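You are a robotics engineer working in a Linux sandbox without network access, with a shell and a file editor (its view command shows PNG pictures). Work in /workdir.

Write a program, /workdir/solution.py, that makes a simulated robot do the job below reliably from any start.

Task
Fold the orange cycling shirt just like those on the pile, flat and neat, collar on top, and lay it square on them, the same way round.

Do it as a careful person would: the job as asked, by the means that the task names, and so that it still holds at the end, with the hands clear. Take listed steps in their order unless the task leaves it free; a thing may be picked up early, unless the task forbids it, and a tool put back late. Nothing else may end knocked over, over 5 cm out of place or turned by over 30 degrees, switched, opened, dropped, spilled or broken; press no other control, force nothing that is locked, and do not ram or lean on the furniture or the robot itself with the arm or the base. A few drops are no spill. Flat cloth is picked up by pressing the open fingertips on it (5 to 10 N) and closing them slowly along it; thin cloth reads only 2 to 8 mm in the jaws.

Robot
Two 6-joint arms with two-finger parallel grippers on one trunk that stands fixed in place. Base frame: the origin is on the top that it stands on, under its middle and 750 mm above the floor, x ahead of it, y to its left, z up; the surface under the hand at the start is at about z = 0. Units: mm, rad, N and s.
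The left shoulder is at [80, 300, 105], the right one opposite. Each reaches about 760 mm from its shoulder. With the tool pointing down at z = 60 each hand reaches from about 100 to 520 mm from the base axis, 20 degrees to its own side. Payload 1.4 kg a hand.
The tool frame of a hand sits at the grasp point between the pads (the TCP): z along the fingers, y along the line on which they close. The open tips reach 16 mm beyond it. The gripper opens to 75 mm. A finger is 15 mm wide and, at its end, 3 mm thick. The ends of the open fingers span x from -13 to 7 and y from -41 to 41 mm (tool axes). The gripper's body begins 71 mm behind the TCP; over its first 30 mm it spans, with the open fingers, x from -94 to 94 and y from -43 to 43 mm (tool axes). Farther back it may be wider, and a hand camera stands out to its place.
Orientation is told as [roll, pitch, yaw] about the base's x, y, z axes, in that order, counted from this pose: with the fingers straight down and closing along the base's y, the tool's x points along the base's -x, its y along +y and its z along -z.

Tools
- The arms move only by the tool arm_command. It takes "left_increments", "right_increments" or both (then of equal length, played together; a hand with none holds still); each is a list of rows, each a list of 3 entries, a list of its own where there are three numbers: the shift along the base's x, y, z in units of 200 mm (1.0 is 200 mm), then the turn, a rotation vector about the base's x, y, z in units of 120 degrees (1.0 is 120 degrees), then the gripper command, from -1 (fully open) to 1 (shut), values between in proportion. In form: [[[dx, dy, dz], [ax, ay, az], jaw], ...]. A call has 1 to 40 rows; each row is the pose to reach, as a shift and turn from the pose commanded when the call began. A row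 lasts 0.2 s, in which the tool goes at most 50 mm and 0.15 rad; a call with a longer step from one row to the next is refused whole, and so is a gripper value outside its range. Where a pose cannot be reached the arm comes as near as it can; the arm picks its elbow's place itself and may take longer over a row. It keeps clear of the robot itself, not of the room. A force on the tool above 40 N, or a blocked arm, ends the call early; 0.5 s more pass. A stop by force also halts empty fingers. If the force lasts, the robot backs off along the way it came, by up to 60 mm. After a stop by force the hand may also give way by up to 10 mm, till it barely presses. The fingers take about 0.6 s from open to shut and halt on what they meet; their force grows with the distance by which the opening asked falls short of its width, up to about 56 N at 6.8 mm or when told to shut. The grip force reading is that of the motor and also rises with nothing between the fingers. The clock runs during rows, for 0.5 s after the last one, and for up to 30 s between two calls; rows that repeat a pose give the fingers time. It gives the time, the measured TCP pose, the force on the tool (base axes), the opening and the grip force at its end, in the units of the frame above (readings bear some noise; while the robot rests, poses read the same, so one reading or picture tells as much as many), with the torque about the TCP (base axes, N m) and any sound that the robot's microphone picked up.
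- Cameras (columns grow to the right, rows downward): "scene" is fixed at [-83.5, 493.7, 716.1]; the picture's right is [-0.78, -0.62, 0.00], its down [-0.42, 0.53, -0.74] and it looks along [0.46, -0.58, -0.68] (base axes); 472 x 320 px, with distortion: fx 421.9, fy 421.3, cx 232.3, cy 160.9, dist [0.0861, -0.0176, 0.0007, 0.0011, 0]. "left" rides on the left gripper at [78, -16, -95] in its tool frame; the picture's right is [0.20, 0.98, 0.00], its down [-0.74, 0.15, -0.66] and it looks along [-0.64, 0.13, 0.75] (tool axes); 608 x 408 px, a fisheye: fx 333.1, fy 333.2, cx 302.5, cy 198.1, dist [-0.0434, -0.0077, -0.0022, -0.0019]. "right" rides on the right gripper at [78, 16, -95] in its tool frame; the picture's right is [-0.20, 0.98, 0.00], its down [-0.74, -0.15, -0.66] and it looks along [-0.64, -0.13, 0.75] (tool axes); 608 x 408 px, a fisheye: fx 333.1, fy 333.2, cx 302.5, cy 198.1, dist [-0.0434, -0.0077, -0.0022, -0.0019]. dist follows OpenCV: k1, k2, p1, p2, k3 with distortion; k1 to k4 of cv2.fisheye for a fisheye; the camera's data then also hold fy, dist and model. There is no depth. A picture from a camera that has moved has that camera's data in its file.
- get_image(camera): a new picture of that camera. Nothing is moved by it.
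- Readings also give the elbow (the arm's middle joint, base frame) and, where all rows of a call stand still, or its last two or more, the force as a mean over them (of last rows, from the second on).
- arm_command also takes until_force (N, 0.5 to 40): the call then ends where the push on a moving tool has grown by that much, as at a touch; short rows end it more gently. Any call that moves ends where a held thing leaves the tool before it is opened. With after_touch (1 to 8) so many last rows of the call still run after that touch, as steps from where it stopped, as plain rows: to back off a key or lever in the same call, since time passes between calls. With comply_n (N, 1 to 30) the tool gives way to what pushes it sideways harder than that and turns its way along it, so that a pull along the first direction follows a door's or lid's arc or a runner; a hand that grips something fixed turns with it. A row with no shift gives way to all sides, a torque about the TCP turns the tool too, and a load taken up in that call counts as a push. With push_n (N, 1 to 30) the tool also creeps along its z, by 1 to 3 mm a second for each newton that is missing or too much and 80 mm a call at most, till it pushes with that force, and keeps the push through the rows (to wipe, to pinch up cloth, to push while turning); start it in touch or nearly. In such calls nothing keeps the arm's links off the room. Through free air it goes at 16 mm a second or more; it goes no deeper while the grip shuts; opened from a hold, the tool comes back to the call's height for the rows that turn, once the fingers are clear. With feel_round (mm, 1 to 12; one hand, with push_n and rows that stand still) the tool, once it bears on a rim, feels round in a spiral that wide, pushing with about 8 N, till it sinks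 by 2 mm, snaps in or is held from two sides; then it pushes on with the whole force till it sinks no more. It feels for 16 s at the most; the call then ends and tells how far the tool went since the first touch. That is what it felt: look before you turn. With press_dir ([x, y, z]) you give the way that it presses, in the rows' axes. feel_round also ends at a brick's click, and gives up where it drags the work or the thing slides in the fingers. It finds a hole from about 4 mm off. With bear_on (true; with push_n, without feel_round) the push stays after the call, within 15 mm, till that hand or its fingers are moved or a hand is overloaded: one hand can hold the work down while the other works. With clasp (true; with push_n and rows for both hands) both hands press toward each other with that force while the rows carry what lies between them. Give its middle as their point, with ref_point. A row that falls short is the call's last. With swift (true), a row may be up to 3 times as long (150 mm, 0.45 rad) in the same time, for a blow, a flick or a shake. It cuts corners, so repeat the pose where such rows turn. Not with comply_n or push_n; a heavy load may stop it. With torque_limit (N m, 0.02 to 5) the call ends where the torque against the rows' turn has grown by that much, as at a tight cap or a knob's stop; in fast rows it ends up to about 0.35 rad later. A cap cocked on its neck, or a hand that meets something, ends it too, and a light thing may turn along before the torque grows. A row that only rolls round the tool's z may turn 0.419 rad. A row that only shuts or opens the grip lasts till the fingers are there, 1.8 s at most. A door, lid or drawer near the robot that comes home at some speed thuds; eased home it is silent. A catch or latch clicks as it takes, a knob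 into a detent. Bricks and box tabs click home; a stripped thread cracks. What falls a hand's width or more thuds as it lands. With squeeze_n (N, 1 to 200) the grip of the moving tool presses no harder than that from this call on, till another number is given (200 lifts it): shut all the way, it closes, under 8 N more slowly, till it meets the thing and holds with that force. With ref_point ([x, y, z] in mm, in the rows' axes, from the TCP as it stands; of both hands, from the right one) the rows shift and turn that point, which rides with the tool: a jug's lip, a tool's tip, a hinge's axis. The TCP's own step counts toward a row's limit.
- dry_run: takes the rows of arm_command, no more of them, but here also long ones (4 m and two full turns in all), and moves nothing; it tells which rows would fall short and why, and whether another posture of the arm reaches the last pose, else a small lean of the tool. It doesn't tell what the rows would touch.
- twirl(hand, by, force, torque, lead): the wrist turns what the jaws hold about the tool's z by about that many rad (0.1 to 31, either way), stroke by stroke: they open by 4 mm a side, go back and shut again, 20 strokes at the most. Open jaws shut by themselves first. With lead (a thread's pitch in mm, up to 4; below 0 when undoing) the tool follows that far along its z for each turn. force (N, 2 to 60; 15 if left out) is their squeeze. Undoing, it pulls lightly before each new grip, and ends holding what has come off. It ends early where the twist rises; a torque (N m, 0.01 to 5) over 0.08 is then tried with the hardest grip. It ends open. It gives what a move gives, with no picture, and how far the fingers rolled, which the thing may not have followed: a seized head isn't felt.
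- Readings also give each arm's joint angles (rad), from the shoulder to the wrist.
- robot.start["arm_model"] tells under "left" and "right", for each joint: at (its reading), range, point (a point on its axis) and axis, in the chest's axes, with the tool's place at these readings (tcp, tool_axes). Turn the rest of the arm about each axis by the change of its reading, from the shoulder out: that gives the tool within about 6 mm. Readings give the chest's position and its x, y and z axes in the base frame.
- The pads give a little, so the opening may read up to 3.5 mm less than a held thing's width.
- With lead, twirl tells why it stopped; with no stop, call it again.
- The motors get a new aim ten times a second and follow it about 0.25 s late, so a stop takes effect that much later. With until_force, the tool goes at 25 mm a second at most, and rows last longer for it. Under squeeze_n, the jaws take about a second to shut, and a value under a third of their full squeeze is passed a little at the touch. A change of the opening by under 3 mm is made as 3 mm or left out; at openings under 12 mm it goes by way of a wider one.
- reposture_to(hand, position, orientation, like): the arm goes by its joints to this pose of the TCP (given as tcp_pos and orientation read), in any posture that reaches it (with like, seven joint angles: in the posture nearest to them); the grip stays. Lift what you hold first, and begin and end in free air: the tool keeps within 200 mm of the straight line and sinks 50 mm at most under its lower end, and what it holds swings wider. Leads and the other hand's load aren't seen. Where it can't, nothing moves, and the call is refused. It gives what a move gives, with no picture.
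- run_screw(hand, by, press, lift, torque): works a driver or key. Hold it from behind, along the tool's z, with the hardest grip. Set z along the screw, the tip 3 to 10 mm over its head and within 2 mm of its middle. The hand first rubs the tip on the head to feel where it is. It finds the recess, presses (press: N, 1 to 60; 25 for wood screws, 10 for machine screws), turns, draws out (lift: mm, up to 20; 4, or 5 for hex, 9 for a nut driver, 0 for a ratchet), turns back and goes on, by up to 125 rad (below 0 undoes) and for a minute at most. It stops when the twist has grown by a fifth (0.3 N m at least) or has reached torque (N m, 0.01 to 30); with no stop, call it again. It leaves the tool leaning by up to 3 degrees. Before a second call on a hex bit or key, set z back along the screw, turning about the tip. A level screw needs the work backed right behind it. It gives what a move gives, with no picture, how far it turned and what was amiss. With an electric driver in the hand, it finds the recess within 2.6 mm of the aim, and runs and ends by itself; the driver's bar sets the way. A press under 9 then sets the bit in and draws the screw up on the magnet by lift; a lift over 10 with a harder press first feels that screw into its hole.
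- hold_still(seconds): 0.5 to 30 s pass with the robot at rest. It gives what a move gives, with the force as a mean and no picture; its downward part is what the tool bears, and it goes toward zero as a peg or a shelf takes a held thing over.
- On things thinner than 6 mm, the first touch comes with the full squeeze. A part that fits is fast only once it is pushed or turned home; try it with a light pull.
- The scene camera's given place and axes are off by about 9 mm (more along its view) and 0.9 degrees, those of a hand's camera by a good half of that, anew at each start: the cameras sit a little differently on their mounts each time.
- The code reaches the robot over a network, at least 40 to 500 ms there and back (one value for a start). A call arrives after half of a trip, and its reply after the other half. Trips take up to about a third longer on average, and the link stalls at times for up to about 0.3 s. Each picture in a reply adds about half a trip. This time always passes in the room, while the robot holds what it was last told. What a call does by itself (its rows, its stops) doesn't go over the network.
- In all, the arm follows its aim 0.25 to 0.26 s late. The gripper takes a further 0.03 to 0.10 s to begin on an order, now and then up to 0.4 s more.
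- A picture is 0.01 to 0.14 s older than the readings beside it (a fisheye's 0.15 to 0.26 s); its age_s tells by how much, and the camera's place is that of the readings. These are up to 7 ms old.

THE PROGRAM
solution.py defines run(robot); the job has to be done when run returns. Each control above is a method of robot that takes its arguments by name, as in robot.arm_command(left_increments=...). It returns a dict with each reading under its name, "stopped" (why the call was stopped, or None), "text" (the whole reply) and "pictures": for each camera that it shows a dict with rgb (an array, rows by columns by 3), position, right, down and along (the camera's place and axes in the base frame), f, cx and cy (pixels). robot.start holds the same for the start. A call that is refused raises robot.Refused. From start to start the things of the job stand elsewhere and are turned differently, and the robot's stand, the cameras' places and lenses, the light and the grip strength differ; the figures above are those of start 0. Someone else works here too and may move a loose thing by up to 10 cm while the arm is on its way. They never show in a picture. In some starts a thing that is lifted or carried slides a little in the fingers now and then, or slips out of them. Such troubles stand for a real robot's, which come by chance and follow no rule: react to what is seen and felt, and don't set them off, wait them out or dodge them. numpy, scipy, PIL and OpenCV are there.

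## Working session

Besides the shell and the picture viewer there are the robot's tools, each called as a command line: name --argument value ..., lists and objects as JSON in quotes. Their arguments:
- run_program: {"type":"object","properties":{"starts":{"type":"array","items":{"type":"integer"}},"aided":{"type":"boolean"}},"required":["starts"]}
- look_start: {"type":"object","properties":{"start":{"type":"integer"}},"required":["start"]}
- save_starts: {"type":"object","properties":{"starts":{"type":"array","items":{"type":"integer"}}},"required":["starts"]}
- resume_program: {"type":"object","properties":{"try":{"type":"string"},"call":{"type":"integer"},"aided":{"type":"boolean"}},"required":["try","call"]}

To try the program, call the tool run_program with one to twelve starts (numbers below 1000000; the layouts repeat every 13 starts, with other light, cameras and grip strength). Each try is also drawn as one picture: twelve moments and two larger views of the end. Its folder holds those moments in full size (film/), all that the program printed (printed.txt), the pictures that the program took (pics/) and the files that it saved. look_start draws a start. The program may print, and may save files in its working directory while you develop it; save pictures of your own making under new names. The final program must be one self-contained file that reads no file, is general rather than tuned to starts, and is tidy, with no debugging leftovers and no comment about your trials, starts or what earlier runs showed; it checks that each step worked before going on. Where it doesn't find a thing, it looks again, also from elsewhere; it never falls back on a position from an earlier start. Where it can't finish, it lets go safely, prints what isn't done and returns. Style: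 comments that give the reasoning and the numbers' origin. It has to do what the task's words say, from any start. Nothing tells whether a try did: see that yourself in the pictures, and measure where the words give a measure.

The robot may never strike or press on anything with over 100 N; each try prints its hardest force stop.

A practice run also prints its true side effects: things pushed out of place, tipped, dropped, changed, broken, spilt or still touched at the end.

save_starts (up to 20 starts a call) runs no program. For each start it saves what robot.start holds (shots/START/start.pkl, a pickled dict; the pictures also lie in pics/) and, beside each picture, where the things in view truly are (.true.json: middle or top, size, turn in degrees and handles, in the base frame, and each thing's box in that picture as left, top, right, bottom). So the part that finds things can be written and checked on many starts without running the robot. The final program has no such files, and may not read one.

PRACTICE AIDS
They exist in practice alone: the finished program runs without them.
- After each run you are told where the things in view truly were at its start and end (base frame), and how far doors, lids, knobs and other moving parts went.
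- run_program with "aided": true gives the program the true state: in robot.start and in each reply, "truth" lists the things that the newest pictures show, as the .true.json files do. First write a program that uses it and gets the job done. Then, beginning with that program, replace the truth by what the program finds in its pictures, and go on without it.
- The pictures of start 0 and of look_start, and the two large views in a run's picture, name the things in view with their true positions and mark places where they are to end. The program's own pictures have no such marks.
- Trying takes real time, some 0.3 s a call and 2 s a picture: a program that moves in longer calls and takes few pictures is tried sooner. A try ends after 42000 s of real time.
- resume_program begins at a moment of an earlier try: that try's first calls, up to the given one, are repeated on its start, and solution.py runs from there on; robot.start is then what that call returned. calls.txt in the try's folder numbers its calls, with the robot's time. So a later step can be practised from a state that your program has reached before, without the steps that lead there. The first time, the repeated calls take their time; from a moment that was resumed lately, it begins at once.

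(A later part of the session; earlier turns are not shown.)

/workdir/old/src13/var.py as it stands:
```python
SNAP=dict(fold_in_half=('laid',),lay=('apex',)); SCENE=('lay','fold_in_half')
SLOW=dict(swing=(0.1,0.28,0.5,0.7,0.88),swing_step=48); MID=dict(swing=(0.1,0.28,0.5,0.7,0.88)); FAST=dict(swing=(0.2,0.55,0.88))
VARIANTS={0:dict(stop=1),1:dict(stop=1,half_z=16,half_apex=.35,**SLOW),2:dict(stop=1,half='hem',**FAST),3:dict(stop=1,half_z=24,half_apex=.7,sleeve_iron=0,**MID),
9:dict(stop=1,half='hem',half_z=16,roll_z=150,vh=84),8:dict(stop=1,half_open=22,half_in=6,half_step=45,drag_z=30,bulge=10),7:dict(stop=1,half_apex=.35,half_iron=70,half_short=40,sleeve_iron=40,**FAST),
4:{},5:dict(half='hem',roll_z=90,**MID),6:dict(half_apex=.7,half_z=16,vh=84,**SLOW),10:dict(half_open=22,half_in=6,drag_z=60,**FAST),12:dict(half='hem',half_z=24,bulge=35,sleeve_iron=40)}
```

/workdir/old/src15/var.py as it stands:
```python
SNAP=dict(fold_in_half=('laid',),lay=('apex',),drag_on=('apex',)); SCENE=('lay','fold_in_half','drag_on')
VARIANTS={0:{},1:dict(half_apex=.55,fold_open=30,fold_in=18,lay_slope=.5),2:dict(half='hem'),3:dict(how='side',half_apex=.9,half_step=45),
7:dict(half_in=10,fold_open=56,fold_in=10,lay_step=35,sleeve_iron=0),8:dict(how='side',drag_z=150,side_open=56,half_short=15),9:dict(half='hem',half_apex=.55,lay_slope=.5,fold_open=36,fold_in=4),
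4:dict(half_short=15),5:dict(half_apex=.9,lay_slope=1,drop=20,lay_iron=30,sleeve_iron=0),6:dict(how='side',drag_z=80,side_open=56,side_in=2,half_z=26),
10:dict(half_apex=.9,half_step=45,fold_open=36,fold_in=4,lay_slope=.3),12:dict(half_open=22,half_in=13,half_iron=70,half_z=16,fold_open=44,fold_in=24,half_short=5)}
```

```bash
        later = [self.strain(hem + pull, origins, angles, 570) + self.strain(pull + P['hem_short'], origins, angles, 520) + 0.05 * pull for pull in pulls]
        return self.strain(hem, origins, angles) + np.min(later, axis=0), pulls[np.argmin(later, axis=0)]

    def bring_in_reach(self):
        """Slides the strip, if need be, to a free place where both hands reach both its ends."""
        length, f = self.shirt.length, self.frame
        now = self.hem_strain(*only(f))[0][0]
        press = f.moved([P['strip_press'], 0])
        x, y = press.origin
        middles, angles = candidates(x + np.arange(-200, 201, 10), y + np.arange(-250, 251, 10), np.degrees(f.angle) + np.arange(-20, 21, 5))
        origins = placed([(-P['strip_press'], 0)], middles, angles)[:, 0]
        points = placed(rim(length + 10, 185) + [length / 2 - 8, 0], origins, angles)
        free = (self.table.margin(points).min(1) > 5) & (self.pile.distance(points).min(1) > 45)
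        cost = np.where(free, self.hem_strain(origins, angles)[0], np.inf) + 0.12 * np.linalg.norm(middles - press.origin, axis=1) + 60 * np.abs(angles - f.angle)
        best = np.argmin(cost)
        note("goal", f.origin, float(np.degrees(f.angle)), float(now), origins[best], float(np.degrees(angles[best])), float(cost[best]))
        if cost[best] > now - 30:
            return False
        self.slide(press, Frame(middles[best], angles[best]), 4, (0, 0.4, -0.4))
        self.frame = Frame(origins[best], angles[best])
        return True

    def hem_ways(self):
        """The hands' ways for the half fold, the collar's frame, how far it is drawn along and where each
        hand goes as it lets go. A slide leaves the strip bent, so each end is measured for itself."""
        u, length = self.frame.local(self.outline)[:, 0], self.shirt.length
        collar = square_up(self.outline[u < 0.55 * length], self.frame)
        collar = collar.moved([end_at(collar.local(self.outline), 0, -1), 0])
        hem = square_up(self.outline[u > 0.55 * length], self.frame.moved([length - 20, 0]))
        local = hem.local(self.outline)
        left, right = side_lines(local[u > 0.55 * length])
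        half = (left[1] - right[1]) / 2 - P['hem_inset']
        pull = self.hem_strain(*only(collar))[1][0]
        note("strip", collar.origin, float(np.degrees(collar.angle)), *collar.seen(hem), float(half), pull)
        ways, releases = [], []
        for arm in self.arms:
            v = arm.side * half
            held = hem.world([end_at(local, v, 1) - P['hem_in'], v])
            # Jaws must be level to pinch, so a far hand can only lean about the line on which they close.
            gain = 85 * abs(np.sin(bearing(held - arm.base) - hem.angle))
            across = P['hem_across'] or arm.reach(held) - gain > 475
            drawn, target = collar.world([(collar.local(held)[0] + pull, v), (pull + 12 + P['hem_short'], v)])
            heading = collar.angle + across * np.pi / 2
            ways.append([aim_at(held, 2, hem.angle + across * np.pi / 2), aim_at(drawn - (pull - 3) * collar.axes[0], 24, heading), aim_at(drawn, 22, heading)]
                        + arc(drawn, target, [heading] * 2, P['hem_apex'] * length / 2, P['hem_z'], (0.1, 0.3, 0.55, 0.82, 0.93)))
            releases.append(([-8, arm.side * 12] if across else [-15, 0]) @ collar.axes)
        return ways, collar, pull + 12, releases

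    def fold_in_half(self):
        """Pinches the hem by its corners, draws the strip straight and lays the hem on the shoulders."""
        ways, collar, drawn, releases = self.hem_ways()
        ways = self.two_hands(ways)
        if not (self.take(ways, P['hem_open'], self.outline, 4, (1, 1, 1, 0.7, 0.4)) and carry(ways, 20, 1, 3) and carry(ways, P['hem_step'], 3, 7)):
            return False
        note("apex", *ways)
        # Just short of the shoulders, each hand looks where its own has got to.
        expected, collar = self.outline + drawn * collar.axes[0], collar.moved([drawn, 0])
        shifts = [displacement(arm, expected, 4, collar.world([10, arm.side * 70]), 75) for arm in ways]
        shifts = [shift for shift in shifts if shift is not None]
        if shifts:
            mean = np.mean(shifts, axis=0)
            for i in (7, 8):
                amend(ways, i, [mean + limit(shift - mean, 3) for shift in shifts])
        if not carry(ways, 20, 7):
            return False
        note("laid", *ways)
        let_go(ways, releases, 18, P['hem_iron'])
        self.packet = Packet(collar.moved([100, 0]), 0, 0)
        return True

    # ------------------------------------------------------------ stacking

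    def lay_strain(self, origins, angles):
        """`strain` over a pile that stands so, from where the hanging shirt touches it to where the hands let go."""
        half = self.pile.length / 2
        return self.strain(half - 15, origins, angles, 510) + self.strain(-half - 10, origins, angles, 500, 185)

    def best_pushes(self, cost, shirt=None):
        """The first of the best one or two pushes toward a place that `cost` finds good, clear of the
        shirt, and where they lead. No push, if the pile is best left alone."""
        pile, f = self.pile, self.pile.frame
        kinds = np.array(list(itertools.product(np.arange(4) * np.pi / 2, np.r_[20:120:20, 120:400:30], np.arange(-4, 4.1, 1) / 1000)))

        def outcomes(origin, angle):
            fine = np.ones(len(kinds), bool)
            for share, gap in ((0, 30), (0.5, 0), (1, 0)):
                ends, turns, tips = pushed(pile, origin[None], np.full(len(kinds), angle), kinds, share, gap)
                fine &= np.abs(np.min([arm.reach(tips) for arm in self.arms], axis=0) - 375) < 165
                corners = placed(box(pile.length, pile.width), ends, turns)
                fine &= self.table.margin(corners).min(1) > 10 * (share > 0) - 10
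                if shirt:
                    fine &= (shirt.distance(corners).min(1) > 25) & (shirt.distance(ends) > pile.width / 2 + 25) & (shirt.distance(tips) > 60)
            return ends, turns, np.where(fine, 0.05 * kinds[:, 1] + 1500 * np.abs(kinds[:, 2]), np.inf)

        plans = [(cost(*only(f))[0], None, f)]
        ends, turns, efforts = outcomes(f.origin, f.angle)
        for kind, end, angle, effort, left in zip(kinds, ends, turns, efforts, cost(ends, turns)):
            if np.isfinite(effort):
                then_ends, then_turns, then = outcomes(end, angle)
                then += cost(then_ends, then_turns)
                i = np.argmin(then)
                plans += [(effort + left, kind, Frame(end, angle)), (effort + 20 + then[i], kind, Frame(then_ends[i], then_turns[i]))]
        return min(plans, key=lambda p: p[0])[1:]

    def push_pile(self, kind):
        """Pushes the pile by its lowest shirt's edge."""
        pile, f = self.pile, self.pile.frame
        way = []
        for share, gap in [(0, 30)] + [(s, 0) for s in np.linspace(0, 1, 6)]:
            (end,), (angle,), (tip,) = pushed(pile, *only(f), kind[None], share, gap)
            ahead = toward(angle + kind[0])
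            way.append(aim_at(tip, 8, bearing(ahead) + np.pi / 2, 0.4 * ahead))
        note("goal", kind * [2 / np.pi, 1, 1000], end, float(np.degrees(wrap(angle))))
        pile.frame = Frame(end, angle)
        ways = self.one_hand([way], 7)
        hover(shifted(step_of(ways, 0), [0, 0, 20]), 74)
        move(ways, 18, touching=True)
        back = shifted(step_of(ways, -1), at(-25 * ahead, 0))
        move(through(back, shifted(back, [0, 0, 110])), 30)

    def pile_in_reach(self):
        return self.lay_strain(*only(self.pile.frame))[0] < 90

    def draw_pile_near(self):
        """Brings the pile within both hands' reach, if it is not."""
        for _ in range(4):
            kind = None if self.pile_in_reach() else self.best_pushes(self.lay_strain, self.packet)[0]
            if kind is None:
                return
            self.push_pile(kind)
            self.watch_pile()

    def put_pile_back(self):
        """Pushes the pile home, following it by the shirt on top."""
        def away(origins, angles):
            return np.linalg.norm(origins - self.home.origin, axis=1) + 90 * np.abs(wrap(angles - self.home.angle))

        under = self.packet.frame.seen(self.pile.frame)
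        for _ in range(4):
            kind = None if away(*only(self.pile.frame))[0] < 28 else self.best_pushes(away)[0]
            if kind is None:
                return
            self.push_pile(kind)
            self.packet.frame = self.pile.frame
            self.watch_packet()
            self.pile.frame = self.packet.frame.moved(*under)

    def turn_round(self):
        """Turns the folded shirt fold first to the robot, on a free place that both hands reach. Hanging
        from there and laid down away from the robot, it comes to lie the other side up, as the pile does."""
        packet = self.packet
        # A far pile will be drawn to the middle, on its own side; the shirt makes room for that.
        pile = self.pile.frame if self.pile_in_reach() else Frame([330, 90 * np.sign(self.pile.frame.origin[1])], 0)
        radius = np.hypot(packet.length, packet.width) / 2
        origins, angles = candidates(np.arange(250, 480, 10), np.arange(-300, 301, 10), np.arange(-30, 41, 5))
        room = np.minimum(self.table.margin(origins) + 10, self.pile.distance(origins, pile) - 20)
        cost = (self.strain(-packet.length / 2, origins, angles, 450, 250) + 5 * np.maximum(radius - room, 0)
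                + 0.1 * np.linalg.norm(origins - packet.frame.origin, axis=1) + 30 * np.abs(wrap(angles - pile.angle)))
        goal = Frame(origins[np.argmin(cost)], angles[np.argmin(cost)] + np.pi)
        note("goal", goal.origin, float(np.degrees(goal.angle)), float(cost.min()))
        self.slide(packet.frame, goal, 6)
        packet.frame = goal

    def lay_ways(self, aim):
        packet, height = self.packet, self.pile.height
        # The fold itself sets the way that the shirt will hang.
        local = packet.frame.local(self.outline)
        near_fold = local[local[:, 0] > packet.length / 2 - 50, 1]
        middle, half = (near_fold.max() + near_fold.min()) / 2, max(np.ptp(near_fold) / 2 - P['fold_inset'], 60)
        corners = packet.frame.world([(end_at(local, v, 1) - P['fold_in'], v) for v in (middle + half, middle - half)])
        fold = Frame(corners.mean(0), bearing(corners[0] - corners[1]) - np.pi / 2)
        facing = np.sign(np.cos(fold.angle - aim.angle))
        swing = wrap(aim.angle - fold.angle + (facing < 0) * np.pi)
        hang, end = packet.length - P['lay_short'], packet.length / 2 - P['lay_short']
        top, first, lifted = height + hang + 22, end - hang - P['lay_back'], fold.moved([-0.2 * hang, 0])
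        ways = []
        for side in (facing, -facing):
            v = side * (half + P['spread'])
            way = [aim_at(fold.world([0, side * half]), packet.height + 2, fold.angle, [-P['tilt'], -0.25 * side] @ fold.axes)]
            steps = [(fold.between(lifted, s * s, 0), packet.height + 20 + (top - packet.height - 20) * s) for s in (0.15, 0.55, 1)]
            steps += [(lifted.between(aim.moved([first, 0]), s, swing * s), top) for s in (0.33, 0.67, 1)]
            for s in (0.15, 0.35, 0.55, 0.75, 0.9, 1):
                z = height + P['drop'] + hang * (P['lay_slope'] * (1 - s) + (1 - P['lay_slope']) * np.sqrt(1 - s * s))
                steps.append((Frame(aim.world([first + (end - first) * s, 0]), fold.angle + swing), z))
            ways.append(way + [aim_at(f.world([0, v]), z, f.angle, -0.25 * side * f.axes[1]) for f, z in steps])
        return ways

    def lay(self, aim):
        """Lifts the folded shirt by the corners of its fold and lays it on the pile, in the frame `aim`."""
        packet = self.packet
        ways = self.two_hands(self.lay_ways(aim))
        if not (self.take(ways, P['fold_open'], self.outline, packet.height + 9, (1, 1, 0.5)) and carry(ways, 28, 1, 4) and carry(ways, 22, 4, 7)):
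            return False
        note("apex", *ways)
        if not carry(ways, P['lay_step'], 7):
            return False
        note("laid", *ways)
        let_go(ways, 16 * aim.axes[0], 34, P['lay_iron'])
        self.packet = Packet(aim, packet.length, packet.width, self.pile.height)
        return True

    def misfit(self):
        """By how much the shirt's edges miss the pile's at the most."""
        local, pile = self.pile.frame.local(self.outline), self.pile
        ends = [end_at(local, v, way) - way * pile.length / 2 for way in (-1, 1) for v in (-50, 50)]
        sides = [end_at(local[:, ::-1], u, way) - way * pile.width / 2 for way in (-1, 1) for u in (-70, 0, 80)]
        note("misfit", np.round(ends), np.round(sides), *self.pile.frame.seen(self.packet.frame))
        return np.abs(ends + sides).max()

    def stack(self):
        aim = self.pile.frame
        for _ in range(4):
            if self.lay(aim):
                break
            self.watch_packet()
        else:
            raise Trouble("the folded shirt could not be lifted")
        self.watch_packet()
        if self.misfit() > 18 and P['relay'] and self.lay(aim):
            self.watch_packet()
            self.misfit()

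    def run(self):
        self.survey()
        folded = []
        for side in (1, -1):
            for attempt in range(4):
                if folded or attempt:
                    self.watch(folded)
                if self.fold_sleeve(side, attempt):
                    break
            else:
                raise Trouble("a sleeve could not be pinched")
            folded.append(side)
        self.watch(folded)
        if self.bring_in_reach():
            self.watch(folded)
        for attempt in range(4):
            if self.fold_in_half():
                break
            self.watch(folded)
        else:
            raise Trouble("the hem could not be pinched")
        self.watch_pile()
        self.home = self.pile.frame
        self.watch_packet()
        self.turn_round()
        self.draw_pile_near()
        self.watch_packet()
        self.stack()
        if not P['stop']:
            self.put_pile_back()
            for arm in self.arms:
                arm.park()


def run(robot):
    job = Job(robot)
    try:
        job.run()
    except Trouble as trouble:
        print("Not done:", trouble)
E
python3 - <<'E'
c=open('/workdir/src/c_pile.py').read()
c=c[:c.index('def pile_height')]+'''def pile_height(views, edges, shirt):
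    """The pile's height, from how large its top shirt looks: folded, that is half as long as the flat
    one, less 5 mm for the turn. Its edge lies 10 mm under its top, and each shirt adds 21 mm."""
    heights = []
    for view, rays in zip(views, edges):
        eye = view.pose()[0][2]
        heights.append(eye + 10 - eye * ((shirt.length - shirt.top) / 2 - 5) / fit_packet(view.on_plane(rays, 0))[1])
    note("height", np.array(heights))
    return 21.0 * max(2, int(np.mean(heights) / 21 + 0.25))
'''
open('/workdir/src/c_pile.py','w').write(c)
h=open('/workdir/dev/hooks.py').read()
h=h.replace("""p.height)
    elif what == 'table'""","""p.height); a[1:] and _keep(what, a[1], p.frame)
    elif what == 'table'""")
h=h.replace("""(-150, 150), .7), 'pack')
""","""(-150, 150), .7), 'pack')
        else: _save(_top(a[1], job.pile.frame, 52, (-160, 160), (-150, 150), .7), 'final')
""")
h=h.replace("'lay', 'drag_on')","'lay', 'push_pile')")
h=h.replace("elif what == 'plan' and len(a[0]) == 2 and not _detail(a[0]): pass","elif what == 'plan' and len(a[0]) == 2: _detail(a[0]); _log('PLAN lr', round(a[1], 1))")
open('/workdir/dev/hooks.py','w').write(h)
E
cat > dev/var.py <<'E'
SNAP=dict(); SCENE=()
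VARIANTS={}
E
sh build.sh; sh dev/fk.sh 0 4; grep -vE '^ t=' /tmp/fk_4/log.txt | cut -c1-190 | sed -n '/^HEIGHT/,$p' | grep -v "reach .* lean"
```

```text
start 4 sim 172 cpu 22.2 r0.0 r2.5 GOAL [ 296.15 -389.95] 50.84 274.02 [ 161.36 -282.49] 35.84 70.18 r0.0 lr23.3 GOAL [ 380. -110.] 210.0 17.22 r0.0 lr15.2
start 0 sim 193 cpu 24.9 l1.9 l21.7 GOAL [78.26  8.54] -7.58 34.15 [76.33 26.82] -2.58 14.59 lr19.9 GOAL [ 400. -160.] 180.0 33.71 r0.0 GOAL [  3. 360.   2.] [302.68  98.35] 14.26 l15.5 lr33.8 GOAL [  1. 360.  -2.] [341.3  448.69] -26.89 l14.9
HEIGHT [63.77 52.11]
PILE [293. 136.] 40.1 214.0 165.0 63.0
== fold_sleeve
PLAN r 0.0
INPLACE right 169 [-1.66 -0.61] 0.53
GAP fold_sleeve 2.5
WATCH right [ 297. -390.] 51.0 0.87
== fold_sleeve
PLAN r 2.5
INPLACE right 175 [-1.89  1.72] 0.56
GAP fold_sleeve 2.5
WATCH right [ 296. -390.] 50.8 1.0
GOAL [ 296.15 -389.95] 50.84 274.02 [ 161.36 -282.49] 35.84 70.18
== slide
PLAN r 0.0
WATCH right [ 160. -283.] 35.8 1.0
== fold_in_half
STRIP [ 159.19 -282.66] 35.93 [4.1492e+02 6.0000e-02] 0.0 81.36 50
  PLANDETAIL [450.  29.   2.] [ 545. -104.    2.] sep 163 gap 36 9 8 -13/ -1 cam 1.0   1/ 16 cam-0.0 [ 0.6  0.8  1.1  1.   1.5 -0.3] [ 0.4  1.   0.8  1.1  1.5 -0.3]
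  PLANDETAIL [452.  30.  24.] [ 548. -102.   24.] sep 163 gap 35 9 8 -14/  0 cam 1.0  -0/ 18 cam-0.0 [ 0.6  0.8  1.1  1.1  1.5 -0.3] [ 0.4  1.   0.8  1.1  1.5 -0.2]
  PLANDETAIL [490.  58.  22.] [586. -74.  22.] sep 163 gap 35 9 8 -13/  4 cam 1.0  -4/ 27 cam-0.0 [ 0.5  0.8  1.   1.1  1.5 -0.4] [ 0.4  1.   0.8  0.9  1.5 -0.2]
  PLANDETAIL [461.  36.  48.] [556. -95.  48.] sep 163 gap 35 9 8 -13/  1 cam 1.0  -1/ 22 cam-0.0 [ 0.6  0.8  0.9  1.2  1.5 -0.4] [ 0.4  0.9  0.8  1.1  1.5 -0.2]
  PLANDETAIL [402.  -6.  92.] [ 497. -138.   92.] sep 163 gap 35 9 8 -13/ -2 cam 1.0   3/ 13 cam 0.0 [ 0.7  0.7  0.9  1.3  1.5 -0.2] [ 0.3  0.8  0.8  1.4  1.5 -0.3]
  PLANDETAIL [328. -60. 108.] [ 424. -191.  108.] sep 163 gap 35 9 8 -11/ -2 cam 1.0   3/  3 cam 0.0 [ 0.9  0.7  0.8  1.4  1.5 -0. ] [ 0.3  0.6  1.1  1.5  1.5 -0.3]
  PLANDETAIL [ 249. -117.   74.] [ 344. -249.   74.] sep 163 gap 35 9 7  -8/ -3 cam 1.0   7/-12 cam-0.0 [1.1 0.8 0.8 1.4 1.6 0.2] [ 0.2  0.4  1.5  1.5  1.5 -0.4]
  PLANDETAIL [ 216. -141.   45.] [ 312. -273.   45.] sep 163 gap 38 9 7  -6/ -3 cam 1.0   5/-11 cam-0.0 [1.2 0.9 0.8 1.4 1.6 0.3] [ 0.2  0.3  1.8  1.3  1.6 -0.5]
  PLANDETAIL [ 196. -156.   18.] [ 291. -288.   18.] sep 163 gap 42 9 7  -5/ -3 cam 1.0   4/ -8 cam-0.0 [1.2 1.  0.8 1.3 1.6 0.3] [ 0.1  0.2  2.   1.1  1.6 -0.5]
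PLAN lr 23.3
INPLACE left 129 [-1.56 -0.67] 0.6
INPLACE right 111 [-2.68  0.5 ] 0.6
GAP fold_in_half 2.5 2.5
INPLACE left 74 [-49.81 -35.16] 0.44
INPLACE right 29 [-0.31  0.17] 0.55
PILE [292. 137.] 40.3 214.0 165.0 63.0
PACKET right [ 289. -187.] 36.0 225.0 175.0
GOAL [ 380. -110.] 210.0 17.22
== slide
PLAN r 0.0
PACKET right [ 378. -109.] 210.1 225.0 175.0
== lay
  PLANDETAIL [ 256. -106.    2.] [ 320. -218.    2.] sep 129 gap 39 9 8 -20/  7 cam 0.9  20/  7 cam-0.9 [1.2 0.6 1.5 0.7 1.7 0.1] [ 0.2  0.   2.2  0.9  1.2 -1.9]
  PLANDETAIL [ 255. -104.   58.] [ 322. -219.   58.] sep 133 gap 35 9 8 -22/  2 cam 0.9  16/  6 cam-1.0 [1.1 0.5 1.4 0.9 1.6 0.1] [ 0.2 -0.1  2.1  1.1  1.3 -1.9]
  PLANDETAIL [265. -98. 161.] [ 331. -214.  161.] sep 133 gap 49 9 8 -28/  1 cam 0.9  13/ 12 cam-1.0 [1.1 0.4 1.2 1.1 1.6 0.1] [ 0.3 -0.1  1.7  1.4  1.3 -1.8]
  PLANDETAIL [288. -85. 277.] [ 354. -200.  277.] sep 133 gap 106 11 11 -43/  1 cam 0.7  10/ 29 cam-1.0 [ 1.   0.3  1.   1.1  1.6 -0. ] [ 0.3 -0.2  1.4  1.5  1.3 -1.8]
  PLANDETAIL [244. -21. 277.] [ 317. -132.  277.] sep 133 gap 84 9 9 -31/ -1 cam 0.9  17/ 27 cam-1.0 [1.1 0.2 0.9 1.5 1.6 0.1] [ 0.5 -0.2  1.4  1.5  1.3 -1.6]
  PLANDETAIL [199.  45. 277.] [279. -61. 277.] sep 133 gap 86 9 9 -30/ -3 cam 0.9  22/ 23 cam-0.9 [ 1.1 -0.1  1.3  1.5  1.6  0.1] [ 0.8 -0.1  1.3  1.5  1.2 -1.5]
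  PLANDETAIL [155. 108. 277.] [241.   7. 277.] sep 133 gap 108 9 9 -35/  1 cam 0.8  25/ 19 cam-0.9 [ 1.2 -0.4  1.5  1.5  1.8  0.4] [ 1.   0.1  1.1  1.5  1.2 -1.3]
  PLANDETAIL [178. 128. 242.] [264.  27. 242.] sep 133 gap 74 9 9 -29/  9 cam 0.9  21/ 16 cam-0.9 [ 1.1 -0.4  1.6  1.5  1.9  0.4] [ 1.   0.2  1.1  1.5  1.3 -1.3]
  PLANDETAIL [209. 154. 208.] [295.  53. 208.] sep 133 gap 35 9 8 -18/ 14 cam 0.9  21/ 13 cam-0.9 [ 1.  -0.3  1.7  1.5  1.8  0.2] [ 1.   0.4  1.   1.5  1.3 -1.3]
  PLANDETAIL [240. 180. 172.] [326.  79. 172.] sep 133 gap 35 9 8 -11/  6 cam 1.0  27/ 11 cam-0.9 [ 0.7 -0.2  1.8  1.4  1.6 -0.2] [ 0.9  0.6  0.9  1.4  1.1 -1.4]
  PLANDETAIL [271. 207. 135.] [357. 105. 135.] sep 133 gap 35 9 9 -13/  5 cam 1.0  25/ 11 cam-0.9 [ 0.5 -0.2  1.9  1.2  1.6 -0.4] [ 0.9  0.7  0.8  1.4  1.2 -1.4]
  PLANDETAIL [294. 226. 104.] [380. 124. 104.] sep 133 gap 35 9 9 -14/  3 cam 1.0  23/ 14 cam-0.9 [ 0.3 -0.2  2.   1.1  1.5 -0.5] [ 0.9  0.8  0.8  1.3  1.2 -1.4]
  PLANDETAIL [309. 239.  75.] [395. 137.  75.] sep 133 gap 35 9 9 -14/  1 cam 1.0  21/ 15 cam-0.9 [ 0.2 -0.1  2.1  1.   1.4 -0.6] [ 0.9  0.9  0.8  1.2  1.3 -1.4]
PLAN lr 15.2
INPLACE left 116 [-1.3   1.18] 0.55
INPLACE right 117 [-2.63  0.  ] 0.64
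GAP lay 2.5 2.5
PACKET left [291. 137.] 40.4 225.0 175.0
MISFIT [-8. -7.  5.  5.] [-9. -4.  0. 10.  6.  1.] [-0.84  0.5 ] 0.0
real 22
```

```bash
cd /workdir; ls; wc -l src/*.py dev/*.py; cat build.sh; cat dev/var.py
```

```text
build.sh
dev
log.txt
old
pics
runs
shots
solution.py
src
start0
views.pkl
   399 src/a_base.py
   221 src/b_see.py
   103 src/c_pile.py
   652 src/d_job.py
    15 dev/c1.py
    11 dev/c2.py
    23 dev/c3.py
    45 dev/cal.py
    34 dev/cal2.py
    37 dev/cal3.py
    56 dev/cloth.py
    13 dev/clr.py
    55 dev/clr2.py
    22 dev/clr3.py
    42 dev/clrfit.py
     7 dev/clrfit2.py
    22 dev/e1.py
    43 dev/e2.py
    37 dev/e3.py
   101 dev/e4.py
    50 dev/e5.py
    39 dev/e6.py
    82 dev/fake.py
    14 dev/gaps.py
    84 dev/hooks.py
   233 dev/lib.py
    20 dev/map.py
    14 dev/map2.py
     7 dev/map3.py
    38 dev/mast.py
    20 dev/mast2.py
    11 dev/mont.py
    10 dev/reach.py
    13 dev/search.py
    11 dev/show.py
     8 dev/summ.py
     7 dev/t.py
    17 dev/tcal.py
    23 dev/tpile.py
     2 dev/var.py
    27 dev/viz.py
    71 dev/x11.py
  2739 total
cat src/a_base.py src/b_see.py src/c_pile.py src/d_job.py dev/hooks.py dev/var.py > solution.py
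SNAP=dict(); SCENE=()
VARIANTS={}
```

```bash
cd /workdir; cat src/a_base.py
```

```text
import itertools

import cv2
import numpy as np
from scipy.ndimage import map_coordinates
from scipy.optimize import least_squares
from scipy.spatial import cKDTree
from scipy.spatial.transform import Rotation

HANDS = ("left", "right")
DOWN = np.diag([-1.0, 1.0, -1.0])   # tool axes at orientation [0, 0, 0]
TIP = np.array([-3.0, 0.0, 16.0])   # middle of the fingertips in the tool frame
OPENING = 75.0


class Trouble(Exception):
    """A step has failed in a way that the program cannot mend."""


def note(*words):
    pass


# ---------------------------------------------------------------- geometry

def unit(v):
    v = np.asarray(v, float)
    return v / (np.linalg.norm(v) + 1e-12)


def turn(vector):
    return Rotation.from_rotvec(vector).as_matrix()


def turn_vector(matrix):
    return Rotation.from_matrix(matrix).as_rotvec()


def bearing(v):
    return np.arctan2(v[1], v[0])


def toward(angle):
    return np.array([np.cos(angle), np.sin(angle)])


def wrap(angle):
    return (angle + np.pi) % (2 * np.pi) - np.pi


def at(xy, z):
    return np.array([xy[0], xy[1], z], float)


def normal(v):
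    return np.array([-v[1], v[0]])


def limit(v, most):
    return v * min(1.0, most / (np.linalg.norm(v) + 1e-12))


class Frame:
    """A garment's own axes on the table: u from collar to hem, v to the left of that."""

    def __init__(self, origin, angle):
        self.origin, self.angle = np.array(origin, float), float(angle)
        self.axes = np.array([toward(angle), toward(angle + np.pi / 2)])

    def world(self, uv):
        return self.origin + np.asarray(uv, float) @ self.axes

    def local(self, xy):
        return (np.asarray(xy, float) - self.origin) @ self.axes.T

    def moved(self, uv, by=0.0):
        return Frame(self.world(uv), self.angle + by)

    def seen(self, other):
        """The shift and turn that lead from this frame to the other."""
        return self.local(other.origin), wrap(other.angle - self.angle)

    def between(self, other, share, turned):
        return Frame(self.origin + (other.origin - self.origin) * share, self.angle + turned)


def edge_distance(points, polygon):
    """Distance of each point from an anticlockwise polygon, positive outside."""
    side = np.roll(polygon, -1, 0) - polygon
    d = points[:, None] - polygon
    t = np.clip((d * side).sum(-1) / (side * side).sum(-1), 0, 1)
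    r = d - t[..., None] * side
    i = (r * r).sum(-1).argmin(1)
    r, side = r[np.arange(len(points)), i], side[i]
    return np.hypot(*r.T) * np.sign(r[:, 0] * side[:, 1] - r[:, 1] * side[:, 0])


def box(length, width):
    return np.array([(-1, -1), (1, -1), (1, 1), (-1, 1)]) * [length / 2, width / 2]


def along_line(corners, step=4.0):
    """Evenly spaced points on a line through the given corners."""
    corners = np.asarray(corners, float)
    s = np.r_[0, np.cumsum(np.linalg.norm(np.diff(corners, axis=0), axis=1))]
    t = np.linspace(0, s[-1], max(2, int(s[-1] / step)))
    return np.c_[np.interp(t, s, corners[:, 0]), np.interp(t, s, corners[:, 1])]


# ---------------------------------------------------------------- the arms

def aim_at(xy, z, heading, lean=(0, 0)):
    """A goal for the fingertips: their place, the bearing along which they close and the way they point."""
    return at(xy, z), heading, unit(at(lean, -1))


class Arm:
    """One arm: its kinematics and the errors of its readings.

    Postures (q) are true joint angles, that is readings plus `offsets`; only `move`
    turns them into commands."""

    JOINTS = [0, 1, 3, 4, 5, 6]     # the third entry of the readings is no joint
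    STIFFNESS = np.array([80, 80, 80, 10, 10, 10.0])    # N m per rad
    # Spheres that wrap the base, the upper arm, the forearm, the wrist and the hand, fitted to the
    # places where dry_run reports that one arm meets the other. The hand's are given in tool axes.
    HAND = np.array([(-75, 0, -108), (-42, 52, -102), (-42, -52, -102), (88, 24, -112), (42, 15, -110), (-15, 0, -50.0), TIP])
    BODY = np.array([(x, y, -85.0) for x in (-90, -30, 30) for y in (-40, 40)])
    RADII = np.array([57, 55, 55, 55, 55, 45, 45, 32, 46, 33, 33, 14, 11, 11, 9, 8, 15, 5])

    def __init__(self, robot, hand):
        self.robot, self.hand, self.reading = robot, hand, robot.start
        self.other = self.pile = None
        self.side = 1 if hand == "left" else -1     # the arms are mirror images
        model = robot.start["arm_model"][hand]
        chest = np.array(robot.start["chest position"], float)
        self.q0 = np.array(model["at"])[self.JOINTS]
        self.points = np.array(model["point"])[self.JOINTS] + chest
        self.axes = np.array([unit(a) for a in np.array(model["axis"])[self.JOINTS]])
        self.cross = np.array([np.cross(np.eye(3), a) for a in self.axes])
        self.tcp0 = np.array(model["tcp"]) + chest
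        self.tool0 = Rotation.from_matrix(np.array(model["tool_axes"]).T).as_matrix()
        self.base = self.points[0, :2]
        ranges = np.array(model["range"])[self.JOINTS]
        self.low, self.high = ranges[:, 0] + 0.08, ranges[:, 1] - 0.08
        self.low[2] = 0.75          # a nearly straight arm follows its aim badly
        if hand == "right":
            self.low[0] = -0.36     # a bicycle's handlebar overhangs the table beside this elbow
        self.offsets = np.zeros(6)
        self.rest = np.array([max(-0.5, self.low[0] + 0.15), -0.1, 1.5, 1.3, np.pi / 2, 0.0])
        self.resting_spheres = self.spheres(*self.chain(self.rest))
        self.mount = np.zeros(6)    # the camera's turn and shift on its mount, in tool axes
        self.aim, self.opening = self.read_pose(), OPENING
        picture = robot.start["pictures"][hand]
        place, tool = self.aim
        self.lens = {k: v for k, v in picture.items() if k != "rgb"}
        self.camera = tool.T @ (picture["position"] - place)
        self.camera_axes = np.array([picture["right"], picture["down"], picture["along"]]) @ tool

    def read(self, what):
        return np.array(self.reading[f"{self.hand}_{what}"], float)

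    def read_pose(self):
        return self.read("tcp_pos"), Rotation.from_euler("xyz", self.read("orientation")).as_matrix() @ DOWN

    def posture(self):
        return self.read("joint angles")[self.JOINTS] + self.offsets

    def reach(self, xy):
        return np.linalg.norm(np.asarray(xy) - self.base, axis=-1)

    def chain(self, q):
        """TCP, tool axes, and a point and the axis of each joint."""
        R, t, points, axes = np.eye(3), np.zeros(3), [], []
        for point, axis, K, d in zip(self.points, self.axes, self.cross, q - self.q0):
            points.append(R @ point + t)
            axes.append(R @ axis)
            step = np.eye(3) + np.sin(d) * K + (1 - np.cos(d)) * K @ K
            t, R = t + R @ (point - step @ point), R @ step
        return R @ self.tcp0 + t, R @ self.tool0, np.array(points), np.array(axes)

    def tip(self, q=None):
        place, tool = self.chain(self.posture() if q is None else q)[:2]
        return place + tool @ TIP, tool

    def spheres(self, place, tool, points, axes):
        shoulder, elbow, forearm, wrist = points[1:5]
        ahead, outward = unit(forearm - elbow), self.side * axes[4]
        crank = elbow + 89 * np.cross(ahead, axes[2])
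        return np.vstack([at(self.base, 40), np.linspace(shoulder, elbow, 4), crank, (crank + forearm) / 2 - 35 * ahead,
                          forearm - 70 * ahead, (2 * forearm + wrist) / 3, wrist + 31 * outward, wrist - 38 * outward,
                          place + self.HAND * [1, -self.side, 1] @ tool.T])

    def misfit(self, q, goal, level):
        """How badly a posture meets a goal, and the middles of the arm's spheres.

        The place counts most; the fingers point as asked where reach and room allow. `level`
        keeps both tips equally high, or as unequally as the goal has them, as a pinch needs."""
        place, tool, points, axes = self.chain(q)
        elbow, spheres = points[2], self.spheres(place, tool, points, axes)
        body = place + np.vstack([self.BODY, self.camera]) @ tool.T
        # The hand and the wrist stay well over what the fingertips touch, and over the pile.
        parts = np.vstack([body, spheres[5:11] - np.outer(self.RADII[5:11], [0, 0, 1])])
        floor = min(goal[0][2], 60) + 48
        if self.pile:
            floor = np.maximum(floor, (self.pile.height + 30) * np.clip((70 - self.pile.distance(parts[:, :2])) / 35, 0, 1))
        # Clearances from the arm's base, the mast's wide foot and its pole at which dry_run finds
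        # the way free, plus 10 mm.
        crowding = [*(112 - self.reach(body[:, :2])), *(76 - np.hypot(np.hypot(*body[:, :2].T), np.maximum(body[:, 2] - 105, 0))),
                    (30 + self.RADII - np.hypot(*spheres[:, :2].T)).max(), (floor - parts[:, 2]).max()]
        # The elbow stays over the table, clear of the room behind it.
        crowding += [0.5 * max(0, abs(elbow[1]) - 260) - 30 - elbow[0]]
        slope = np.clip(goal[2][:2] @ toward(goal[1]), -0.2, 0.2)
        return np.r_[3 * (place + tool @ TIP - goal[0]), 40 * wrap(bearing(tool[:, 1]) - goal[1]), (40 if level else 20) * (tool[:, 2] - goal[2]),
                     (150 if level else 0) * (tool[2, 1] - slope), np.maximum(crowding, 0)], spheres

    def guess(self, goal):
        azimuth = bearing(goal[0][:2] - self.base)
        return np.r_[-self.side * azimuth, self.q0[1:5], -self.side * wrap(azimuth + np.pi / 2 - goal[1])]

    def pressed(self, q, newtons):
        """The aim that makes the soft joints press the fingertips straight down from posture q."""
        _, _, points, axes = self.chain(q)
        torques = np.cross(axes, self.tip(q)[0] - points)[:, 2] * -newtons / 1000
        return q + torques / self.STIFFNESS

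    def aimed_posture(self):
        q = self.posture() - self.offsets
        for _ in range(6):
            place, tool, points, axes = self.chain(q)
            J = np.vstack([np.cross(axes, place - points).T, 200 * axes.T])
            error = np.r_[self.aim[0] - place, 200 * turn_vector(self.aim[1] @ tool.T)]
            q = q + np.linalg.solve(J.T @ J + 10 * np.eye(6), J.T @ error)
        return q + self.offsets

    def row_count(self, a, b, step, swing):
        """How many rows lead from posture a to b, each of `step` mm and `swing` rad at most."""
        poses = [self.chain(a + (b - a) * f)[:2] for f in np.linspace(0, 1, 9)]
        return int(np.ceil(8 * max(max(np.linalg.norm(p[0] - o[0]) / step, np.linalg.norm(turn_vector(p[1] @ o[1].T)) / swing)
                                   for o, p in zip(poses, poses[1:]))))

    def clearance(self, way):
        """The least gap to the other arm, as that stands now, on a way through these postures."""
        other = self.other.spheres(*self.other.chain(self.other.posture()))
        return min(gaps(self.spheres(*self.chain(q)), other).min()
                   for a, b in zip(way, way[1:]) for q in np.linspace(a, b, 13)[1:])

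    def travel(self, goal, opening=None):
        """A quick move through free air: straight, or else round the other arm by the best of some
        detours, outward or upward. Such rows cut corners, so the last posture is repeated."""
        now = self.posture()
        ways = [[now, goal]]
        if self.clearance(ways[0]) < 30:
            for q in (now, goal):
                swung = np.r_[max(q[0] - 0.35, min(q[0], -0.2)), q[1:]]
                moved = [shifted({self: q}, [x, self.side * y, z])[self] for x, y, z in ((0, 70, 30), (60, 50, 30), (0, 40, 90), (0, 170, 30))]
                ways += [[now, via, goal] for via in [swung] + moved]
        way = max(ways, key=lambda way: min(self.clearance(way), 30))
        stopped = move({self: way[1:] + [goal]}, 125, opening, swift=True)
        if stopped:
            raise Trouble(f"the {self.hand} arm was stopped on its way ({stopped})")

    def park(self):
        """Drawn up and swung outward, out of the other arm's way and view."""
        if np.abs(self.posture() - self.rest).max() > 0.2:
            self.travel(self.rest)

    def view_posture(self, points, side=0):
        """The high posture whose camera sees the points best. The wrist is rolled far over, to
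        either `side`, since only then the camera looks down past the fingers."""
        free = free_field(self.hand, 14)
        best, now = None, self.posture()
        swings = np.arange(max(-1.0, self.low[0] + 0.1), 1.6, 0.06)
        c, s = np.cos(swings)[:, None], -self.side * np.sin(swings)[:, None]
        x, y = (points - self.base).T
        swung = np.stack([c * x + s * y + self.base[0], c * y - s * x + self.base[1], 0 * c * x], -1)
        for shoulder, elbow in ((-0.15, 0.95), (0.0, 0.9), (0.25, 0.78), (0.1, 1.1), (0.5, 0.78)):
            for yaw, roll in ((0.55, 1.3), (0.35, 1.6), (0.3, 1.9), (0.1, 1.95), (-0.1, 1.95)):
                for way in (side,) if side else (1, -1):
                    q = np.array([0, shoulder, elbow, 1.43, np.pi / 2 - way * yaw, way * roll])
                    place, tool = self.chain(q)[:2]
                    eye = place + tool @ self.camera
                    seen = pick(free, project(self.lens, (swung - eye) @ tool @ self.camera_axes.T))
                    steep = (eye[2] / np.linalg.norm(swung - eye, axis=-1)).min(1)
                    score = 4 * seen.mean(1) + steep - 0.015 * abs(q[5] - now[5])
                    for hand_part in (eye, place + tool @ [44, 0, -165.0]):
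                        dx, dy = hand_part[:2] - self.base
                        ahead = self.base[0] + c[:, 0] * dx - s[:, 0] * dy
                        score -= ahead < 170        # keeps the hand well ahead of the mast
                    if not best or score.max() > best[0]:
                        best = score.max(), np.r_[swings[score.argmax()], q[1:]]
        return best[1]

    def picture(self):
        return View(self.robot.get_image(camera=self.hand)["pictures"][self.hand], self)

    def look(self, points, side=0):
        self.travel(self.view_posture(np.asarray(points, float), side), opening=0)
        return self.picture()


def gaps(left, right):
    return np.linalg.norm(left[:, None] - right, axis=-1) - Arm.RADII[:, None] - Arm.RADII


def solve(goals, near, level, steady=12):
    """The postures, for one arm or both, that best meet their goals, and what is left of the misfit."""
    arms = list(goals)

    def misfit(x):
        errors, spheres = zip(*(arm.misfit(q, goals[arm], level) for arm, q in zip(arms, x.reshape(-1, 6))))
        if len(arms) == 2:
            # The spheres fit to 15 mm, and each arm may stray by nearly 10.
            # Staying near the last postures keeps the way from there clear as well.
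            errors += (np.maximum((40 if level else 35) - gaps(*spheres), 0).ravel(), steady * (x - first))
        else:
            errors += ([max(32 - gaps(spheres[0], arms[0].other.resting_spheres).min(), 0)],)
        return np.concatenate(errors)

    low, high, first = (np.concatenate(x) for x in zip(*((arm.low, arm.high, near[arm]) for arm in arms)))
    fit = least_squares(misfit, np.clip(first, low + 1e-3, high - 1e-3), bounds=(low, high), ftol=1e-4, xtol=1e-4, max_nfev=40)
    return dict(zip(arms, fit.x.reshape(-1, 6))), np.sqrt(2 * fit.cost)


def shifted(postures, by, level=False):
    """The postures with the fingertips moved by so much (all alike, or a row for each arm) and the
    hands turned no more than they must."""
    goals = {}
    for (arm, q), step in zip(postures.items(), np.broadcast_to(by, (len(postures), 3))):
        tip, tool = arm.tip(q)
        goals[arm] = tip + step, bearing(tool[:, 1]), tool[:, 2]
    return solve(goals, postures, level)[0]


def through(*steps):
    """The ways that lead through these postures."""
    return {arm: [step[arm] for step in steps] for arm in steps[0]}


def plan(ways, level=1):
    """Each arm's postures through its goals, the first `level` of them level, with the jaws
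    whichever way round suits the whole way best. Also gives the worst misfit."""
    best = None
    for flips in itertools.product((0, np.pi), repeat=len(ways)):
        steps, worst = [], 0
        for i, step in enumerate(zip(*ways.values())):
            goals = {arm: (tip, heading + flip, pointing) for arm, flip, (tip, heading, pointing) in zip(ways, flips, step)}
            near = steps[-1] if steps else {arm: solve({arm: goal}, {arm: arm.guess(goal)}, True)[0][arm] for arm, goal in goals.items()}
            postures, cost = solve(goals, near, i < level, 12 if steps else 0)
            steps.append(postures)
            worst = max(worst, cost * (1.5 if i < level else 1))
            if best and worst > best[1]:
                break
        else:
            best = through(*steps), worst
    return best


def move(ways, step, opening=None, touching=False, swift=False):
    """Leads one arm or both through their postures, in time with each other and in rows of `step` mm
    at most. `opening` may be a list, with one for each posture. Returns why the robot stopped, or None."""
    arms = list(ways)
    now = [arm.aimed_posture() for arm in arms]
    openings = np.broadcast_to(arms[0].opening if opening is None else opening, len(ways[arms[0]]))
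    jaws, rows = arms[0].opening if np.ndim(opening) else openings[0], []
    for goals, wanted in zip(zip(*ways.values()), openings):
        n = max(1, *(arm.row_count(a, b, step, 0.39 if swift else 0.13) for arm, a, b in zip(arms, now, goals)))
        rows += [([a + (b - a) * i / n for a, b in zip(now, goals)], jaws + (wanted - jaws) * i / n) for i in range(1, n + 1)]
        now, jaws = goals, wanted
    for first in range(0, len(rows), 40):
        increments, aims = {arm.hand + "_increments": [] for arm in arms}, {}
        for postures, jaws in rows[first:first + 40]:
            for arm, q in zip(arms, postures):
                place, tool = aims[arm] = arm.chain(q - arm.offsets)[:2]
                increments[arm.hand + "_increments"].append(
                    [((place - arm.aim[0]) / 200).tolist(), (turn_vector(tool @ arm.aim[1].T) / np.radians(120)).tolist(),
                     float(np.clip(1 - 2 * jaws / OPENING, -1, 1))])
        try:
            reading = arms[0].robot.arm_command(**increments, swift=swift)
        except arms[0].robot.Refused as refusal:
            return str(refusal)
        stopped = reading["stopped"]
        for arm, (place, tool) in aims.items():
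            arm.reading, arm.opening = reading, jaws
            got, got_tool = arm.read_pose()
            note("moved", arm, rows, (place, tool), swift)
            if reading["stopped"]:
                arm.aim = got, got_tool
            elif touching:
                arm.aim = place, tool
            else:
                # Joint friction explains up to 15 mm. Beyond that the robot has held the arm
                # back, to keep it clear of itself, and has moved its aim.
                arm.aim = got + limit(place - got, 15.0), turn(limit(turn_vector(tool @ got_tool.T), 0.06)) @ got_tool
                if np.linalg.norm(place - got) > 40:
                    stopped = f"the {arm.hand} hand fell short"
        if stopped:
            return stopped
    return None
```

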